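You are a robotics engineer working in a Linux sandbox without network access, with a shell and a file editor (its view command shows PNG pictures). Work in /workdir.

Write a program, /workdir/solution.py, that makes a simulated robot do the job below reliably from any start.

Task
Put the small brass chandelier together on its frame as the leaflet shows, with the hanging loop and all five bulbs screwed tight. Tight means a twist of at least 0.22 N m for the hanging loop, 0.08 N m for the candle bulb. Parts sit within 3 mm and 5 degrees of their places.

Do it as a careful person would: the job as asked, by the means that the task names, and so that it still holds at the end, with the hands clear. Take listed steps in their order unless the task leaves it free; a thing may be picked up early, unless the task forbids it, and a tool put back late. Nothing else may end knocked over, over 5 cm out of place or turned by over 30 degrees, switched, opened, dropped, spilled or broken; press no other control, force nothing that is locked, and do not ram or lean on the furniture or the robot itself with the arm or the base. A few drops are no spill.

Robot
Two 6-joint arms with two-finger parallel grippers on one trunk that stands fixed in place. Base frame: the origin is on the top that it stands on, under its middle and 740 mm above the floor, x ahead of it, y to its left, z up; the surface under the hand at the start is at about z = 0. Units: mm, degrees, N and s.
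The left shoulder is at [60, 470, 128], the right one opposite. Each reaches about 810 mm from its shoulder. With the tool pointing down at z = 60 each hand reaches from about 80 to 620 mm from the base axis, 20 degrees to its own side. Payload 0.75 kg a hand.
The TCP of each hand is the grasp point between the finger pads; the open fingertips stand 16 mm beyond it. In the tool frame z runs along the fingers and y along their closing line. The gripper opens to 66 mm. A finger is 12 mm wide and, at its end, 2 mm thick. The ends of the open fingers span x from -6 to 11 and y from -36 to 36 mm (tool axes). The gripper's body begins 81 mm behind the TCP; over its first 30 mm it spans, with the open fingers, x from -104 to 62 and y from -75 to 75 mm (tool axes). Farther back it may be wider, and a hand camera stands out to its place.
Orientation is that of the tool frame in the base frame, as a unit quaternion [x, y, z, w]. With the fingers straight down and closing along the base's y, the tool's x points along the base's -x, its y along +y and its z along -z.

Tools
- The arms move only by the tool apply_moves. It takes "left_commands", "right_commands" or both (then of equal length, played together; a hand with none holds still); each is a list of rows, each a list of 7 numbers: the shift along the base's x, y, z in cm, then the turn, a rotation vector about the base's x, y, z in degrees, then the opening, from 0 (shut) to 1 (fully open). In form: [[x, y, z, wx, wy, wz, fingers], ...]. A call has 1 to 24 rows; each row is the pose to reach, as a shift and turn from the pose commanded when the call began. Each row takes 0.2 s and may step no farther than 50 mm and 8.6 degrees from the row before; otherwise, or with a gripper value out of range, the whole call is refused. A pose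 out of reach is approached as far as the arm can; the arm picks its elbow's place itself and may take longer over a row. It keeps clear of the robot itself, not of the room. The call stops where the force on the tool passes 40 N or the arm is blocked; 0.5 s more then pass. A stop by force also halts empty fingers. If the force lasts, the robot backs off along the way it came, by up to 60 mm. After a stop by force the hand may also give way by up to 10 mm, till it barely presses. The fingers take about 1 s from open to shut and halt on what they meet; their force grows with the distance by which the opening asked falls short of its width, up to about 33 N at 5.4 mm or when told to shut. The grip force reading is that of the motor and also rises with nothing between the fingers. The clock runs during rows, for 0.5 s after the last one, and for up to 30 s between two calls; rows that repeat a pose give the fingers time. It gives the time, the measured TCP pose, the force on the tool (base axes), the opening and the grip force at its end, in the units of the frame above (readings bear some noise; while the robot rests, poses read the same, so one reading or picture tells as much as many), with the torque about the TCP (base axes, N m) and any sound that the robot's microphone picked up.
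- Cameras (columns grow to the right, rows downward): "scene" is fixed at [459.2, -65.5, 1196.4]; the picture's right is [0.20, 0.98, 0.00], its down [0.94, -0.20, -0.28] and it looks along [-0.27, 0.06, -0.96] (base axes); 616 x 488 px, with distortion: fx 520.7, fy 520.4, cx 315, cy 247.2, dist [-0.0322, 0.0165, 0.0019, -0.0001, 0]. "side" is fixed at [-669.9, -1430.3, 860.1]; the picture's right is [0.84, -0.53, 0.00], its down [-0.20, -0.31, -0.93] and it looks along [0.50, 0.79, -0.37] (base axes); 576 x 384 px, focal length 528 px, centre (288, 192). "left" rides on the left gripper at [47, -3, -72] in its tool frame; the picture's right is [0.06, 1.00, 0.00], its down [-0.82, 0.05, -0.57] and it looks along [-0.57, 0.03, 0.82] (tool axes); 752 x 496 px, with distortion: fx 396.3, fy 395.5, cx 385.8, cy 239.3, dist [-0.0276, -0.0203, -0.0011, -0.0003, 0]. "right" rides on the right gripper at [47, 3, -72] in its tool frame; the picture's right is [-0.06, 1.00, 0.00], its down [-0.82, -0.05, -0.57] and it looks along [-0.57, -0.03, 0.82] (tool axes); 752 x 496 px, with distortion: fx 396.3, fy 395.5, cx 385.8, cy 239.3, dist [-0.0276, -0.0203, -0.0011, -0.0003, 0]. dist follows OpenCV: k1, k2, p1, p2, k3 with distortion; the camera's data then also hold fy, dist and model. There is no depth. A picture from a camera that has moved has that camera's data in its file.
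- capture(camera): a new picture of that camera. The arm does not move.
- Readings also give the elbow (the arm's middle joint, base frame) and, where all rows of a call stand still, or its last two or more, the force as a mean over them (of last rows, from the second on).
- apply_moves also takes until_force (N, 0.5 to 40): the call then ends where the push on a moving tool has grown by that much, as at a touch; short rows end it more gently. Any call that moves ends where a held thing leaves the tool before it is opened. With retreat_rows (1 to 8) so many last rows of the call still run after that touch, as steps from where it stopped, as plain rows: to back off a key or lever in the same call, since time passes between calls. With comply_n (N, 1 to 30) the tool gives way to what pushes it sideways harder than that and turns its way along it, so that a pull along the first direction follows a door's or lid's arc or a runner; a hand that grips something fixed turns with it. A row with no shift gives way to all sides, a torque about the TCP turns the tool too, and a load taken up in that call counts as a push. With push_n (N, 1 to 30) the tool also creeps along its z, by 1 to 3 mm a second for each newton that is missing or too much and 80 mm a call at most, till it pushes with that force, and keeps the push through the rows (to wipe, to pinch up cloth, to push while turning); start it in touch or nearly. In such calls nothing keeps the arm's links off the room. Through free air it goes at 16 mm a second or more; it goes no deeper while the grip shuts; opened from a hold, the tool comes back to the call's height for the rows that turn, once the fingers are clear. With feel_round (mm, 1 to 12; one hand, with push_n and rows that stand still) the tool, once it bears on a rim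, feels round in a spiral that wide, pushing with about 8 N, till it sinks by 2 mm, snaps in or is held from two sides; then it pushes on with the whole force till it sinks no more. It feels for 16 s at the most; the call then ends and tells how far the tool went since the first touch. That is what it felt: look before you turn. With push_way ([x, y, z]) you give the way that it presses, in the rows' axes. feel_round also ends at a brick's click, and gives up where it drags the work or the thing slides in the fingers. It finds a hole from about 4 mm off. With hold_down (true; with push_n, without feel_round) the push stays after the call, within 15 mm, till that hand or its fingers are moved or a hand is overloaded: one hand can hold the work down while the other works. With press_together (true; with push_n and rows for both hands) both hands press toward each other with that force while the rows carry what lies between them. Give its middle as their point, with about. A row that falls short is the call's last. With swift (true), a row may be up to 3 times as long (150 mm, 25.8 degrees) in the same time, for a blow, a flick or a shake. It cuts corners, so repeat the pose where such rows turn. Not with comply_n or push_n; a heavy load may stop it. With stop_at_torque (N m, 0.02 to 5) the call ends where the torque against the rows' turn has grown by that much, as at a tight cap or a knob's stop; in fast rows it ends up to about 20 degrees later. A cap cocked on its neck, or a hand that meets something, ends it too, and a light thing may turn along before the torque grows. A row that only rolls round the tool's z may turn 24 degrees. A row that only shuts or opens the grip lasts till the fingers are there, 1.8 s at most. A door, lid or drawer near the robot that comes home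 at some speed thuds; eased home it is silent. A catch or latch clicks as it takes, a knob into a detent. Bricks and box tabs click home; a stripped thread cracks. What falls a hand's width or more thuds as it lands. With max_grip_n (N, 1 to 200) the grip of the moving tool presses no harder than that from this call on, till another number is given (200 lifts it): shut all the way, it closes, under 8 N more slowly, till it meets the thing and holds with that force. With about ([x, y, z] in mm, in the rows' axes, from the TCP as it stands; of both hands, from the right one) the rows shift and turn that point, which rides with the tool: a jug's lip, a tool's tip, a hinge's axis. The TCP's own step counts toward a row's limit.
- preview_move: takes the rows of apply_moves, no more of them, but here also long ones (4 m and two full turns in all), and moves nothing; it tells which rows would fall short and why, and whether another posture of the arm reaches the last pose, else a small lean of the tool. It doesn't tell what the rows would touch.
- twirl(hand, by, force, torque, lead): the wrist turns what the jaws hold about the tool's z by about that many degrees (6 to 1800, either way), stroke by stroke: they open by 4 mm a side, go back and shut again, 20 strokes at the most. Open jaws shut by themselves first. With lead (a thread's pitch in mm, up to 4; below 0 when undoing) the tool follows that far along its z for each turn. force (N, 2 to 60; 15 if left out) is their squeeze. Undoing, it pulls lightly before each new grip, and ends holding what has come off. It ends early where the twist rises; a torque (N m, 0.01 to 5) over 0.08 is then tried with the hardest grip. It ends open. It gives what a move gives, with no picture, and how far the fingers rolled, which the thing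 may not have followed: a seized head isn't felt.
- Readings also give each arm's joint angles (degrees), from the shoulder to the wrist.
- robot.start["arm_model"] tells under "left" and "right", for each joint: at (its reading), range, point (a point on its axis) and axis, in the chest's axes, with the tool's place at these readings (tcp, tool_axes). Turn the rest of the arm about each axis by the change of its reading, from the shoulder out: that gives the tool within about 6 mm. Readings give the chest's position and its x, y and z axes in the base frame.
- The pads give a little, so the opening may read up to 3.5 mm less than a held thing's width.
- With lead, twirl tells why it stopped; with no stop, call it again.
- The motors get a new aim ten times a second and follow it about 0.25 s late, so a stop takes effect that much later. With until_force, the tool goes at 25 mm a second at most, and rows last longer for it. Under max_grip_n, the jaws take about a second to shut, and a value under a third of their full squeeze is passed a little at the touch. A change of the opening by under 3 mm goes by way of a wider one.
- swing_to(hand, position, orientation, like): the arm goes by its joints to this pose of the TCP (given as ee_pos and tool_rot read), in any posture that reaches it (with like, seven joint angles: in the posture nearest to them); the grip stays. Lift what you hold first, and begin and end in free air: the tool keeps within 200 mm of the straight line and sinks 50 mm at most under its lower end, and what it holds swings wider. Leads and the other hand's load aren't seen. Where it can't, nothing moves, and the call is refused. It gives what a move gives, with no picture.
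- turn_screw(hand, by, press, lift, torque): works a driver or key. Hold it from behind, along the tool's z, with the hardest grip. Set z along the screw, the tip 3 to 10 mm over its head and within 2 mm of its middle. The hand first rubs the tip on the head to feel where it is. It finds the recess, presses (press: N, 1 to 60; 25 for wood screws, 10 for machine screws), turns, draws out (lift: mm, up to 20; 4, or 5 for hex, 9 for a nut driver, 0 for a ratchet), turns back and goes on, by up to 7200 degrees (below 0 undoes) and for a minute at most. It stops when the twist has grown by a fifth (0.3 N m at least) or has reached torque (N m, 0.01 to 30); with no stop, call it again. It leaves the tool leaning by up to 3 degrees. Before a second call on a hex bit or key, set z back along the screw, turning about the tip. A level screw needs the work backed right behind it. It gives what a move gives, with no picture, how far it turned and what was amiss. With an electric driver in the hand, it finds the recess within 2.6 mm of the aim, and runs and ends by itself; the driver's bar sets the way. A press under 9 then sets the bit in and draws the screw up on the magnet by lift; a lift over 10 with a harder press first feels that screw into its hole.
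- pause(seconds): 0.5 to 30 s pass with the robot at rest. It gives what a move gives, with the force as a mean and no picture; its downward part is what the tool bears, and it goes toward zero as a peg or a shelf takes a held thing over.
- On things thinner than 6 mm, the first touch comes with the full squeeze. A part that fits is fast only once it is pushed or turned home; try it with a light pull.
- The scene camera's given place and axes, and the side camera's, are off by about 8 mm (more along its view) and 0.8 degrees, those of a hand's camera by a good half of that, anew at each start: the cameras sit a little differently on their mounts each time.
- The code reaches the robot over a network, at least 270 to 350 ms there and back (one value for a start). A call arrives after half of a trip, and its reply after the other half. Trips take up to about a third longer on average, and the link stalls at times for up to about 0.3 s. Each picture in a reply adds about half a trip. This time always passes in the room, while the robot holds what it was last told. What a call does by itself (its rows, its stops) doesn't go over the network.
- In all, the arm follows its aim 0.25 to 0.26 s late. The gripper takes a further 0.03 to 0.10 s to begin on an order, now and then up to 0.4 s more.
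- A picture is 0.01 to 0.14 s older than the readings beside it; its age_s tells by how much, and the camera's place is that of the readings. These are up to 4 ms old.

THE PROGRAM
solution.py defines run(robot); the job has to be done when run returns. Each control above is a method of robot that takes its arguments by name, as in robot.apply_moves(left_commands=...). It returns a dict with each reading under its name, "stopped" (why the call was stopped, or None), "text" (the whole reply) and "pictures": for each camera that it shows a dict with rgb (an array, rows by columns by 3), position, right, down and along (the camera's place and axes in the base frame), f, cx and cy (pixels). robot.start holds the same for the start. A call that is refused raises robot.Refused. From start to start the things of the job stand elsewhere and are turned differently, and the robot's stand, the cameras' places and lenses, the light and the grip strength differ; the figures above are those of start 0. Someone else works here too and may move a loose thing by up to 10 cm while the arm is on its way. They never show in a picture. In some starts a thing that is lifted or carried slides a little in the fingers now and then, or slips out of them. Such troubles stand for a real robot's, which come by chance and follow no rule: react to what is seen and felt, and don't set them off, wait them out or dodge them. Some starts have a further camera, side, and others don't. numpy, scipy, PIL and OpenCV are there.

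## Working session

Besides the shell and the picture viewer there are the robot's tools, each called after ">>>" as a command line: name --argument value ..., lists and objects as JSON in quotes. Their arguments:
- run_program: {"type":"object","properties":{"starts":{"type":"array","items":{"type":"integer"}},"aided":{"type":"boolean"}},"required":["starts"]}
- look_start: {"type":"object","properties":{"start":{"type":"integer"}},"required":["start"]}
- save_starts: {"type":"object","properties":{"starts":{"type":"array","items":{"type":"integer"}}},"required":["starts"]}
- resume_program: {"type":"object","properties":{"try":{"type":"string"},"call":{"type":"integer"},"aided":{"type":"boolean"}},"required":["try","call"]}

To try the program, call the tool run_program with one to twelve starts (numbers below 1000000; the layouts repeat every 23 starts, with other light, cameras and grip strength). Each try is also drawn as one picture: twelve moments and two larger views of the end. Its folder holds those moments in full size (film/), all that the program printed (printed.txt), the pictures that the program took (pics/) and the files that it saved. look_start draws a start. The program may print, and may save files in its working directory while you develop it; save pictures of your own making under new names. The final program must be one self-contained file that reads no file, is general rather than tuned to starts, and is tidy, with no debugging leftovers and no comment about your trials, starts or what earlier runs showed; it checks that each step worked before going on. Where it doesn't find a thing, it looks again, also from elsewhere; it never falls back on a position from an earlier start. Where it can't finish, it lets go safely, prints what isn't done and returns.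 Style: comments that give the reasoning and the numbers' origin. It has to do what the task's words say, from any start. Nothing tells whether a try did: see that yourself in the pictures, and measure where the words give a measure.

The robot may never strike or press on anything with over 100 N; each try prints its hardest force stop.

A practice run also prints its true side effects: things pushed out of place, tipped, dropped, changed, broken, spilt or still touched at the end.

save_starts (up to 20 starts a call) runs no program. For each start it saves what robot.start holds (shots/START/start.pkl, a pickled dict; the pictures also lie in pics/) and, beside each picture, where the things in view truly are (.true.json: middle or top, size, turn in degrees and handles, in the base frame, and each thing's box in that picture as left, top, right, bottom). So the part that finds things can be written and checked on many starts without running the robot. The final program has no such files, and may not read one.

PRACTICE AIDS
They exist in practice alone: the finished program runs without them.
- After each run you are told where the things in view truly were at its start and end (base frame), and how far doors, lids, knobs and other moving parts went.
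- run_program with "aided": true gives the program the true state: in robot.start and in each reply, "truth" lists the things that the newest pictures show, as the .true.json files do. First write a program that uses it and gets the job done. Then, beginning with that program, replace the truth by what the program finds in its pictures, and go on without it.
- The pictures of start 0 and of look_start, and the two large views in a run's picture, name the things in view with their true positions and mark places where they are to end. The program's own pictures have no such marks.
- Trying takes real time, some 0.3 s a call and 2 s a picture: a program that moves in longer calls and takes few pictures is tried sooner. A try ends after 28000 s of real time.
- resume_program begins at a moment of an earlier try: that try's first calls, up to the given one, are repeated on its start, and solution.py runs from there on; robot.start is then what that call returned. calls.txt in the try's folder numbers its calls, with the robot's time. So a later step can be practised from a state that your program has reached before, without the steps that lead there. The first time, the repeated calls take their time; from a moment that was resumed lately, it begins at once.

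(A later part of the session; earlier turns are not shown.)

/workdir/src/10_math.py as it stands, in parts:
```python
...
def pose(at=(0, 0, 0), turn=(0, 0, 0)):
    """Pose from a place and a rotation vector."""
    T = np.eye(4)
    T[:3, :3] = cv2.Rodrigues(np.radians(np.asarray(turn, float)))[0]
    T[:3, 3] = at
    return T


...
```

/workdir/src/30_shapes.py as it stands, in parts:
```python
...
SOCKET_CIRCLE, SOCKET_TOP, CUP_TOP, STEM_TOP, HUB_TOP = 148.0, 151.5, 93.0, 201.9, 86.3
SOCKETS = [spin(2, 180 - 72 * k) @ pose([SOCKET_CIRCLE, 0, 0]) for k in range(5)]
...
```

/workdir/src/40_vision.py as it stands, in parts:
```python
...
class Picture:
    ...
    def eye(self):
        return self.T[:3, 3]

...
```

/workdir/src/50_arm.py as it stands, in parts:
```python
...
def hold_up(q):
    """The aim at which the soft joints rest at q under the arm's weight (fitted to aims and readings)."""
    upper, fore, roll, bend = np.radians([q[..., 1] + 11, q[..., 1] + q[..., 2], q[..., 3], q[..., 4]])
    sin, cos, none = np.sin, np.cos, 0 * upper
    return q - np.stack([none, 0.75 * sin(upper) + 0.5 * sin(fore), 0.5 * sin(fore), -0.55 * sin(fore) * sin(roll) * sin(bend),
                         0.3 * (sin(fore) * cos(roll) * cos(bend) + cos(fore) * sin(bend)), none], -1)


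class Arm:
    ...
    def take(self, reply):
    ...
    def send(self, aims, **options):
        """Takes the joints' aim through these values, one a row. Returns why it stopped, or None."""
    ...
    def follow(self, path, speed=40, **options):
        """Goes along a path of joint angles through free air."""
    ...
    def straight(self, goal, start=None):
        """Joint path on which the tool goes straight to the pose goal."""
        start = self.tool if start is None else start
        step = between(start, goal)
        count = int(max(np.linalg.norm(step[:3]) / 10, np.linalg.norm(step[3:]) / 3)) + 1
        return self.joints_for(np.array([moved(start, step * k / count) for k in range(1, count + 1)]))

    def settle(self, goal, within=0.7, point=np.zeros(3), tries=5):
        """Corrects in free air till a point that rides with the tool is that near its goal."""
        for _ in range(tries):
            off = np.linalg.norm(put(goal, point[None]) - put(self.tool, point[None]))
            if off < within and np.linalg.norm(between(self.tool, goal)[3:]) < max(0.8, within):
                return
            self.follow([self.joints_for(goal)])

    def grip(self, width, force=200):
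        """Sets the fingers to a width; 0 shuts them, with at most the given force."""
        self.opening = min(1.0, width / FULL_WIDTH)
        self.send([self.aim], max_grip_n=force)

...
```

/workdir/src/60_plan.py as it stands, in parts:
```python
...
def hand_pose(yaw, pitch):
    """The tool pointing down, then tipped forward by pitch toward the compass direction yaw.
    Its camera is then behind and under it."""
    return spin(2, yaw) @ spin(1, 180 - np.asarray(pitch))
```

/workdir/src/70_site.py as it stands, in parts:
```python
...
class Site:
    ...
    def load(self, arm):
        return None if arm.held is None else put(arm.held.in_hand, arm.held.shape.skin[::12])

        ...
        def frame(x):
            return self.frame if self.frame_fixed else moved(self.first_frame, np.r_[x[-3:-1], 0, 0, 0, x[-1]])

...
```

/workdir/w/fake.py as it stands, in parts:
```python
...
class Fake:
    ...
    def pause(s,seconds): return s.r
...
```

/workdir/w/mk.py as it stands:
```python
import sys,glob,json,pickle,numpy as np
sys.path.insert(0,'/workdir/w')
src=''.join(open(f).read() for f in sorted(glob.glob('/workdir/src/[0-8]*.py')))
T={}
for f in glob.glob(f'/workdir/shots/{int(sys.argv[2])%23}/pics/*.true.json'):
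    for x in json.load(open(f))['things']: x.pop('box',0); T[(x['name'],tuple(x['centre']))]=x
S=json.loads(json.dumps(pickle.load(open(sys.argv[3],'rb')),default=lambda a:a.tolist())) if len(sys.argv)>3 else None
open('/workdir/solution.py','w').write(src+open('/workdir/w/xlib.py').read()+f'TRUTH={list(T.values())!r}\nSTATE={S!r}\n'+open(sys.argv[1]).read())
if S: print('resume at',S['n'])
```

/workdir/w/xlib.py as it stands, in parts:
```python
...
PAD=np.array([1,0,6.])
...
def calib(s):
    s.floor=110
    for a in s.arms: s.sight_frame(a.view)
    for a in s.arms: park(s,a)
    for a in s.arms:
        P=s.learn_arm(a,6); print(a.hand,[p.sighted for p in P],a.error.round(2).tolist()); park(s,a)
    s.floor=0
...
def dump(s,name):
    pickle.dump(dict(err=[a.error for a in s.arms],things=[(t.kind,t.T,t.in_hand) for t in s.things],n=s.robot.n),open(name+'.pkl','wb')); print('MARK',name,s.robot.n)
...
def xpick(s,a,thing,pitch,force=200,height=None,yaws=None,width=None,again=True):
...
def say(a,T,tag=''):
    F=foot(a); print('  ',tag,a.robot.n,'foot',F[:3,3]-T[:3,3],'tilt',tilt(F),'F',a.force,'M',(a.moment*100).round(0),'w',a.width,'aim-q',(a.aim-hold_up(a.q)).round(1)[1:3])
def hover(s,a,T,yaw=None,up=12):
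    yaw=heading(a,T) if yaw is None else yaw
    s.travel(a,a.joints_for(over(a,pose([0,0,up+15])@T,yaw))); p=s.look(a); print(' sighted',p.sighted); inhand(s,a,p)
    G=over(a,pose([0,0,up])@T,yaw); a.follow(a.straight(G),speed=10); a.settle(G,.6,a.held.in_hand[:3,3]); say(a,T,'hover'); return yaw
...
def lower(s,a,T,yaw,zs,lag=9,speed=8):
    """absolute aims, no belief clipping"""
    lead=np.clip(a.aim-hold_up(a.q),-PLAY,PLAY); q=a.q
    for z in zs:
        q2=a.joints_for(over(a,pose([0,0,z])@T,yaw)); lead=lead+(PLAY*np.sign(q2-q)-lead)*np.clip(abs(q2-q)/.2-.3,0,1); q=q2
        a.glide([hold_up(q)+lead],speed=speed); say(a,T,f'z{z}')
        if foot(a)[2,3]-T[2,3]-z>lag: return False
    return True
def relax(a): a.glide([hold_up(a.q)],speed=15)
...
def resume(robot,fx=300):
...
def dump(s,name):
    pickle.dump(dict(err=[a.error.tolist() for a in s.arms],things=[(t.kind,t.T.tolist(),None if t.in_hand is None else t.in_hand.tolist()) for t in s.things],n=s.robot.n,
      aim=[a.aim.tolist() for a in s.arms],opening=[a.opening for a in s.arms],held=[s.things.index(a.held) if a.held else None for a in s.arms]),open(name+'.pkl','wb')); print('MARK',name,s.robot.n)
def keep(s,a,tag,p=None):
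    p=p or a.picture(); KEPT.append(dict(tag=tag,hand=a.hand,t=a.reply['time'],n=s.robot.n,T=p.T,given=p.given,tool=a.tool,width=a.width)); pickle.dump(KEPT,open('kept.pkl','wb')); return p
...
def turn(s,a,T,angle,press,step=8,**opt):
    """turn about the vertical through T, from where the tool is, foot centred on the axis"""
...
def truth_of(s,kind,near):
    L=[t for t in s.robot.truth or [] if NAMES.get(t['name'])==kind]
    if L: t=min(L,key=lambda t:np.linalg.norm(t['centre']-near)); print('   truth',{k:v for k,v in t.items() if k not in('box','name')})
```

```bash
cd /workdir; export OMP_NUM_THREADS=1; python3 - <<'E'
import pickle
S=pickle.load(open('runs/012_start14/calib.pkl','rb')); import numpy as np
S['err']=[e+np.eye(17)[2]*1.4 for e in S['err']]; pickle.dump(S,open('w/calib14.pkl','wb'))
E
cat > w/x7.py <<'E'
def xrun(robot):
    s=resume(robot)
    L,R=s.arms; get=lambda k:[t for t in s.things if t.kind==k]
    sock=s.frame@SOCKETS[4]@pose([0,0,SOCKET_TOP]); t=get('bulb')[0]
    xpick(s,R,t,0,force=15); yaw=hover(s,R,sock); tt=lambda:(keep(s,R,'w'),truth_of(s,'bulb',sock[:3,3]))
    lower(s,R,sock,yaw,[4,0,-3,-6,-9,-12,-15,-18,-21],lag=7); tt()
    for k in range(4):
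        turn(s,R,sock,-30,5,8,stop_at_torque=.1); say(R,sock,'turn'); tt()
    for k in range(6):
        r=s.robot.twirl(hand='right',by=240,force=10,torque=.12); R.take(r); say(R,sock,'twirl'); tt()
E
python3 w/mk.py w/x7.py 14 w/calib14.pkl
```

```text
resume at 33
```

>>> resume_program --try "012_start14" --call 33 --aided true

```text
start 14: the program ran to its end; ended at 282 s after 51 calls; force stops 0; side effects: none; picture: runs/020_start14/film.png
truly, at the start (base frame, mm): brass column middle [410.0, 265.0, 41.0], turned -107.0 degrees; brass crown middle [377.0, 369.0, 12.0], turned -84.0 degrees; candle sleeve middle [89.0, 329.0, 29.0], turned -114.0 degrees; candle sleeve middle [58.0, 274.0, 29.0], turned -95.0 degrees; candle sleeve middle [210.0, 189.0, 29.0], turned -130.0 degrees; candle sleeve middle [233.0, 350.0, 29.0], turned -104.0 degrees; candle sleeve middle [271.0, 223.0, 29.0], turned -122.0 degrees; hanging loop middle [311.0, 449.0, 27.0], turned -124.0 degrees; candle bulb middle [295.0, -214.0, 52.0], turned -117.0 degrees; candle bulb middle [265.0, -273.0, 52.0], turned -117.0 degrees; candle bulb middle [235.0, -332.0, 52.0], turned -117.0 degrees; candle bulb middle [339.0, -273.0, 52.0], turned -117.0 degrees; candle bulb middle [309.0, -332.0, 52.0], turned -117.0 degrees; bulb holder middle [295.0, -288.0, 11.0], turned -117.0 degrees; leaflet middle [547.0, -206.0, 133.0], turned -87.0 degrees
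truly, at the end (base frame, mm): brass column middle [410.0, 265.0, 41.0], turned -107.0 degrees; brass crown middle [377.0, 369.0, 12.0], turned -84.0 degrees; candle sleeve middle [89.0, 329.0, 29.0], turned -114.0 degrees; candle sleeve middle [58.0, 274.0, 29.0], turned -95.0 degrees; candle sleeve middle [210.0, 189.0, 29.0], turned -130.0 degrees; candle sleeve middle [233.0, 350.0, 29.0], turned -104.0 degrees; candle sleeve middle [271.0, 223.0, 29.0], turned -122.0 degrees; hanging loop middle [311.0, 449.0, 27.0], turned -124.0 degrees; candle bulb middle [254.0, -131.0, 182.0], turned -127.0 degrees; candle bulb middle [265.0, -273.0, 52.0], turned -117.0 degrees; candle bulb middle [235.0, -332.0, 52.0], turned -117.0 degrees; candle bulb middle [339.0, -273.0, 52.0], turned -117.0 degrees; candle bulb middle [309.0, -332.0, 52.0], turned -117.0 degrees; bulb holder middle [295.0, -288.0, 11.0], turned -117.0 degrees; leaflet middle [547.0, -206.0, 133.0], turned -87.0 degrees
0, -131.0, 189.0], 'size': [34.0, 34.0, 88.0], 'yaw': 142.0, 'tilt': 0, 'foot_top_z': [145.0, 233.0]}
   turned [  0.6  -0.5 -29.9] rows 4
   turn 71 foot [ 3.5 -1.6 -8.3] tilt [-4.4  2.2] F [-1.7 -4.3  3.5] M [0. 2. 2.] w 32.4 aim-q [ 1.1 -0.3]
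   truth {'centre': [254.0, -131.0, 189.0], 'size': [34.0, 34.0, 88.0], 'yaw': 112.0, 'tilt': 0, 'foot_top_z': [145.0, 233.0]}
  TEXT 73 fingers rolled: 240.0
  TEXT 73 strokes: 3
   twirl 73 foot [ 1.7 -4.7 -8.9] tilt [-3.8  3.3] F [-0.4 -0.6 -0.4] M [5. 1. 0.] w 50.9 aim-q [0.3 0.6]
   truth {'centre': [254.0, -131.0, 187.0], 'size': [34.0, 34.0, 88.0], 'yaw': -133.0, 'tilt': 0, 'foot_top_z': [143.0, 231.0]}
  TEXT 75 fingers rolled: 240.0
  TEXT 75 strokes: 3
   twirl 75 foot [ 0.5 -2.7 -9.8] tilt [-3.9  3.3] F [-0.1 -0.3 -0.6] M [ 5. -3.  0.] w 50.7 aim-q [0.3 0.5]
   truth {'centre': [254.0, -131.0, 185.0], 'size': [34.0, 34.0, 88.0], 'yaw': -15.0, 'tilt': 0, 'foot_top_z': [141.0, 229.0]}
  TEXT 77 fingers rolled: 240.0
  TEXT 77 strokes: 3
   twirl 77 foot [ 1.5 -0.  -9.9] tilt [-4.   3.3] F [-0.8 -1.9 -1.2] M [5. 2. 1.] w 50.7 aim-q [0.1 0.7]
   truth {'centre': [254.0, -131.0, 184.0], 'size': [34.0, 34.0, 88.0], 'yaw': 107.0, 'tilt': 0, 'foot_top_z': [140.0, 228.0]}
  STOP 79 the twist at the wrist rose to the torque asked for
  TEXT 79 fingers rolled: 210.0
  TEXT 79 strokes: 4
  TEXT 79 stopped: the twist at the wrist rose to the torque asked for
   twirl 79 foot [  2.2  -4.2 -11.5] tilt [-3.8  3.3] F [-0.  -0.3  0. ] M [1. 5. 1.] w 49.9 aim-q [0.2 0.2]
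   truth {'centre': [254.0, -131.0, 182.0], 'size': [34.0, 34.0, 88.0], 'yaw': -124.0, 'tilt': 0, 'foot_top_z': [138.0, 226.0]}
  STOP 81 the twist at the wrist rose to the torque asked for
  TEXT 81 fingers rolled: 0.0
  TEXT 81 strokes: 2
  TEXT 81 stopped: the twist at the wrist rose to the torque asked for
   twirl 81 foot [  2.2  -4.  -11.3] tilt [-3.9  3.2] F [-0.1 -0.3 -0.4] M [2. 5. 0.] w 51.2 aim-q [0.3 0.2]
   truth {'centre': [254.0, -131.0, 182.0], 'size': [34.0, 34.0, 88.0], 'yaw': -127.0, 'tilt': 0, 'foot_top_z': [138.0, 226.0]}
  STOP 83 the twist at the wrist rose to the torque asked for
  TEXT 83 fingers rolled: 0.0
  TEXT 83 strokes: 2
  TEXT 83 stopped: the twist at the wrist rose to the torque asked for
   twirl 83 foot [  2.   -3.8 -11.2] tilt [-3.9  3.2] F [0.  0.1 0.1] M [ 0.  4. -3.] w 50.0 aim-q [0.3 0.2]
   truth {'centre': [254.0, -131.0, 182.0], 'size': [34.0, 34.0, 88.0], 'yaw': -127.0, 'tilt': 0, 'foot_top_z': [138.0, 226.0]}
```

```bash
cd /workdir; cat runs/020_start14/printed.txt | cut -c1-260 | sed "s/'size': \[[^]]*\], //"
```

```text
pick bulb yaw 70 gap 15.628629093086428
 refit [ 0.2 -0.6  0.  -0.   0.  -0. ] 95 1.0
 at [ 0.1 -0.1 -0.2 -0.1  0.1  0.2]
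 width 32.7 12.5 [-0.7 -0.4 -0.3]
 lifted 32.7 [ 0.3  0.2 -2.1]
 inhand 48 [ 0.2  0.2  0.9 -0.3  0.3  0. ] 127 0.94 sd [0.3 0.1 0.4 0.3 0.5 3. ]
   grasp point [2.1 0.2 7.5] axis [ -0.3  -0.1 -57.3]
   est [ 295.1 -214.7  100.2] [0.6 0.5] truth [295.0, -214.0, 101.0] 0 -117.0 [57.0, 145.0]
 sighted True
 inhand 50 [ 0.  -0.  -0.1 -0.  -0.2 -0. ] 122 0.93 sd [0.3 0.1 0.5 0.3 0.5 3. ]
   grasp point [2.1 0.2 7.3] axis [ -0.1  -0.1 -57.3]
   est [ 253.6 -132.7  219.5] [0.3 0.6] truth [254.0, -132.0, 220.0] 0 -127.0 [176.0, 264.0]
   hover 56 foot [ 0.1 -0.3 12.2] tilt [ 0.1 -0.2] F [0.9 0.3 0.2] M [ 5. -2. -2.] w 32.7 aim-q [-0.1  0. ]
   z4 57 foot [-0.1  0.2  4.3] tilt [ 0.1 -0.2] F [0.4 1.3 1.1] M [-3.  9. -2.] w 32.7 aim-q [0.2 0.4]
   z0 58 foot [0.1 0.1 0.1] tilt [ 0.1 -0.3] F [0.2 0.7 1.3] M [-7.  8. -5.] w 32.5 aim-q [0.4 0.2]
   z-3 59 foot [-0.4 -0.3 -2.7] tilt [ 0.1 -0.2] F [0.8 1.8 0.9] M [-6.  7.  1.] w 32.5 aim-q [0.4 0.2]
   z-6 60 foot [-0.5 -0.3 -6.4] tilt [ 0.1 -0.2] F [0.6 1.1 4.5] M [-12.   4.  -1.] w 32.5 aim-q [0.4 0.1]
   z-9 61 foot [-0.3  0.  -6.5] tilt [-0.1 -0.5] F [-0.1  1.4  8.2] M [-14.   4.   0.] w 32.5 aim-q [0.7 0.3]
   z-12 62 foot [-0.   0.3 -6.5] tilt [-0.3 -0.8] F [ 0.6 -0.6 10. ] M [-16.   2.   2.] w 32.5 aim-q [0.9 0.5]
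   z-15 63 foot [ 0.3  0.8 -6.7] tilt [-0.7 -1.5] F [ 0.  -0.4 13.8] M [-13.   5.  -2.] w 32.5 aim-q [1.5 0.3]
   truth {'centre': [254.0, -131.0, 190.0], 'yaw': -127.0, 'tilt': 0, 'foot_top_z': [146.0, 234.0]}
   turned [  1.1  -0.4 -30. ] rows 4
   turn 65 foot [ 1.1  1.2 -7.1] tilt [-2.  -1.9] F [1.2 1.  5.6] M [14.  2.  0.] w 32.5 aim-q [1.1 0.3]
   truth {'centre': [254.0, -131.0, 190.0], 'yaw': -158.0, 'tilt': 0, 'foot_top_z': [146.0, 234.0]}
   turned [  0.8  -0.7 -29.9] rows 4
   turn 67 foot [ 2.5  1.1 -7.5] tilt [-3.5 -1.2] F [-0.3 -0.5  4.7] M [12.  0. -1.] w 32.5 aim-q [ 0.9 -0.1]
   truth {'centre': [254.0, -131.0, 189.0], 'yaw': 172.0, 'tilt': 0, 'foot_top_z': [145.0, 233.0]}
   turned [  0.5  -0.8 -30.4] rows 4
   turn 69 foot [ 3.5  0.1 -8. ] tilt [-4.6  0.4] F [ 0.5 -3.   3.4] M [ 26. -14.   1.] w 32.1 aim-q [0.8 0. ]
   truth {'centre': [254.0, -131.0, 189.0], 'yaw': 142.0, 'tilt': 0, 'foot_top_z': [145.0, 233.0]}
   turned [  0.6  -0.5 -29.9] rows 4
   turn 71 foot [ 3.5 -1.6 -8.3] tilt [-4.4  2.2] F [-1.7 -4.3  3.5] M [0. 2. 2.] w 32.4 aim-q [ 1.1 -0.3]
   truth {'centre': [254.0, -131.0, 189.0], 'yaw': 112.0, 'tilt': 0, 'foot_top_z': [145.0, 233.0]}
  TEXT 73 fingers rolled: 240.0
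  TEXT 73 strokes: 3
   twirl 73 foot [ 1.7 -4.7 -8.9] tilt [-3.8  3.3] F [-0.4 -0.6 -0.4] M [5. 1. 0.] w 50.9 aim-q [0.3 0.6]
   truth {'centre': [254.0, -131.0, 187.0], 'yaw': -133.0, 'tilt': 0, 'foot_top_z': [143.0, 231.0]}
  TEXT 75 fingers rolled: 240.0
  TEXT 75 strokes: 3
   twirl 75 foot [ 0.5 -2.7 -9.8] tilt [-3.9  3.3] F [-0.1 -0.3 -0.6] M [ 5. -3.  0.] w 50.7 aim-q [0.3 0.5]
   truth {'centre': [254.0, -131.0, 185.0], 'yaw': -15.0, 'tilt': 0, 'foot_top_z': [141.0, 229.0]}
  TEXT 77 fingers rolled: 240.0
  TEXT 77 strokes: 3
   twirl 77 foot [ 1.5 -0.  -9.9] tilt [-4.   3.3] F [-0.8 -1.9 -1.2] M [5. 2. 1.] w 50.7 aim-q [0.1 0.7]
   truth {'centre': [254.0, -131.0, 184.0], 'yaw': 107.0, 'tilt': 0, 'foot_top_z': [140.0, 228.0]}
  STOP 79 the twist at the wrist rose to the torque asked for
  TEXT 79 fingers rolled: 210.0
  TEXT 79 strokes: 4
  TEXT 79 stopped: the twist at the wrist rose to the torque asked for
   twirl 79 foot [  2.2  -4.2 -11.5] tilt [-3.8  3.3] F [-0.  -0.3  0. ] M [1. 5. 1.] w 49.9 aim-q [0.2 0.2]
   truth {'centre': [254.0, -131.0, 182.0], 'yaw': -124.0, 'tilt': 0, 'foot_top_z': [138.0, 226.0]}
  STOP 81 the twist at the wrist rose to the torque asked for
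  TEXT 81 fingers rolled: 0.0
  TEXT 81 strokes: 2
  TEXT 81 stopped: the twist at the wrist rose to the torque asked for
   twirl 81 foot [  2.2  -4.  -11.3] tilt [-3.9  3.2] F [-0.1 -0.3 -0.4] M [2. 5. 0.] w 51.2 aim-q [0.3 0.2]
   truth {'centre': [254.0, -131.0, 182.0], 'yaw': -127.0, 'tilt': 0, 'foot_top_z': [138.0, 226.0]}
  STOP 83 the twist at the wrist rose to the torque asked for
  TEXT 83 fingers rolled: 0.0
  TEXT 83 strokes: 2
  TEXT 83 stopped: the twist at the wrist rose to the torque asked for
   twirl 83 foot [  2.   -3.8 -11.2] tilt [-3.9  3.2] F [0.  0.1 0.1] M [ 0.  4. -3.] w 50.0 aim-q [0.3 0.2]
   truth {'centre': [254.0, -131.0, 182.0], 'yaw': -127.0, 'tilt': 0, 'foot_top_z': [138.0, 226.0]}
```

```bash
cd /workdir; export OMP_NUM_THREADS=1; cat > w/x8.py <<'E'
def xrun(robot):
    s=resume(robot)
    L,R=s.arms; get=lambda k:[t for t in s.things if t.kind==k]
    sock=s.frame@SOCKETS[4]@pose([0,0,SOCKET_TOP]); t=get('bulb')[0]; t.T=sock@pose([0,0,138-SOCKET_TOP]); tt=lambda:(keep(s,R,'w'),truth_of(s,'bulb',sock[:3,3]))
    R.opening=.8
    for force in (5,9,15,22,200):
        G=pose(t.T[:3,3]+[0,0,46])@hand_pose(70,0)@pose(-PAD); R.follow(R.straight(G)); R.settle(G,1); R.grip(0,force); R.take(s.robot.pause(seconds=.5)); print('grip',force,R.reply['right_grasp_force'],R.width,R.moment)
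        q0=R.q[5]
        for k in range(10):
            R.send([R.aim+[0,0,0,0,0,1.5 if k<8 else 6]]*2); print('   ',(R.aim-hold_up(R.q))[5].round(2),(R.q[5]-q0).round(2),R.moment[2],R.width,end=' |')
        print(); tt(); relax(R); R.grip(52)
E
python3 w/mk.py w/x8.py 14 w/calib14.pkl
```

```text
resume at 33
```

>>> resume_program --try "020_start14" --call 80 --aided true

```text
start 14: the program ran to its end; ended at 371 s after 88 calls; force stops 0; side effects: none; picture: runs/021_start14/film.png
truly, at the start (base frame, mm): brass column middle [410.0, 265.0, 41.0], turned -107.0 degrees; brass crown middle [377.0, 369.0, 12.0], turned -84.0 degrees; candle sleeve middle [89.0, 329.0, 29.0], turned -114.0 degrees; candle sleeve middle [58.0, 274.0, 29.0], turned -95.0 degrees; candle sleeve middle [210.0, 189.0, 29.0], turned -130.0 degrees; candle sleeve middle [233.0, 350.0, 29.0], turned -104.0 degrees; candle sleeve middle [271.0, 223.0, 29.0], turned -122.0 degrees; hanging loop middle [311.0, 449.0, 27.0], turned -124.0 degrees; candle bulb middle [295.0, -214.0, 52.0], turned -117.0 degrees; candle bulb middle [265.0, -273.0, 52.0], turned -117.0 degrees; candle bulb middle [235.0, -332.0, 52.0], turned -117.0 degrees; candle bulb middle [339.0, -273.0, 52.0], turned -117.0 degrees; candle bulb middle [309.0, -332.0, 52.0], turned -117.0 degrees; bulb holder middle [295.0, -288.0, 11.0], turned -117.0 degrees; leaflet middle [547.0, -206.0, 133.0], turned -87.0 degrees
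truly, at the end (base frame, mm): brass column middle [410.0, 265.0, 41.0], turned -107.0 degrees; brass crown middle [377.0, 369.0, 12.0], turned -84.0 degrees; candle sleeve middle [89.0, 329.0, 29.0], turned -114.0 degrees; candle sleeve middle [58.0, 274.0, 29.0], turned -95.0 degrees; candle sleeve middle [210.0, 189.0, 29.0], turned -130.0 degrees; candle sleeve middle [233.0, 350.0, 29.0], turned -104.0 degrees; candle sleeve middle [271.0, 223.0, 29.0], turned -122.0 degrees; hanging loop middle [311.0, 449.0, 27.0], turned -124.0 degrees; candle bulb middle [254.0, -131.0, 182.0], turned -127.0 degrees; candle bulb middle [265.0, -273.0, 52.0], turned -117.0 degrees; candle bulb middle [235.0, -332.0, 52.0], turned -117.0 degrees; candle bulb middle [339.0, -273.0, 52.0], turned -117.0 degrees; candle bulb middle [309.0, -332.0, 52.0], turned -117.0 degrees; bulb holder middle [295.0, -288.0, 11.0], turned -117.0 degrees; leaflet middle [547.0, -206.0, 133.0], turned -87.0 degrees
grip 5 7.6 32.4 [ 0.1 -0.1 -0. ]
    0.61 0.67 0.06 32.4 |    0.97 1.81 0.11 32.4 |    1.21 3.07 0.14 32.4 |    1.13 4.65 0.17 32.3 |    1.73 5.55 0.2 32.3 |    1.08 7.7 0.17 32.7 |    1.5 8.78 0.2 32.8 |    1.21 10.57 0.13 33.0 |    1.19 16.59 0.12 33.3 |    1.03 22.75 0.07 33.3 |
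   truth {'centre': [254.0, -131.0, 182.0], 'size': [34.0, 34.0, 88.0], 'yaw': -127.0, 'tilt': 0, 'foot_top_z': [138.0, 226.0]}
grip 9 8.5 32.3 [ 0.1 -0.   0. ]
    1.14 0.23 0.13 32.3 |    1.32 1.55 0.15 32.2 |    1.48 2.89 0.2 32.2 |    1.86 4.01 0.22 32.3 |    1.96 5.41 0.25 32.4 |    1.74 7.13 0.29 32.6 |    1.97 8.4 0.26 32.8 |    1.9 9.97 0.24 32.9 |    1.41 16.45 0.16 33.0 |    0.94 22.92 0.12 32.7 |
   truth {'centre': [254.0, -131.0, 182.0], 'size': [34.0, 34.0, 88.0], 'yaw': -127.0, 'tilt': 0, 'foot_top_z': [138.0, 226.0]}
grip 15 12.5 31.9 [0.1 0.  0. ]
    1.09 0.51 0.19 31.9 |    1.35 1.75 0.21 31.9 |    2.28 2.32 0.32 31.9 |    2.53 3.57 0.37 31.9 |    2.8 4.8 0.41 31.9 |    3.57 5.53 0.45 31.9 |    2.97 7.63 0.42 32.4 |    2.52 9.58 0.37 32.2 |    2.72 15.37 0.34 32.8 |    2.05 22.04 0.24 32.7 |
   truth {'centre': [254.0, -131.0, 182.0], 'size': [34.0, 34.0, 88.0], 'yaw': -127.0, 'tilt': 0, 'foot_top_z': [138.0, 226.0]}
grip 22 19.6 32.3 [-0. -0.  0.]
    1.27 0.27 0.19 32.3 |    2.08 0.96 0.25 31.8 |    2.47 2.06 0.36 31.8 |    2.81 3.22 0.42 31.8 |    2.89 4.64 0.44 31.9 |    3.29 5.74 0.5 31.9 |    3.7 6.84 0.57 32.1 |    3.44 8.59 0.47 32.3 |    3.35 14.69 0.44 32.8 |    2.27 21.77 0.29 32.8 |
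   truth {'centre': [254.0, -131.0, 182.0], 'size': [34.0, 34.0, 88.0], 'yaw': -127.0, 'tilt': 0, 'foot_top_z': [138.0, 226.0]}
grip 200 33.0 31.7 [0. 0. 0.]
    1.19 0.16 0.12 31.7 |    2.52 0.33 0.34 31.7 |    3.37 0.98 0.48 31.7 |    3.83 2.02 0.57 31.6 |    4.83 2.52 0.64 31.6 |    5.26 3.6 0.74 31.7 |    5.74 4.62 0.82 31.7 |    6.09 5.77 0.84 32.0 |    4.34 13.52 0.63 32.5 |    3.8 20.06 0.51 32.5 |
   truth {'centre': [254.0, -131.0, 182.0], 'size': [34.0, 34.0, 88.0], 'yaw': -127.0, 'tilt': 0, 'foot_top_z': [138.0, 226.0]}
```

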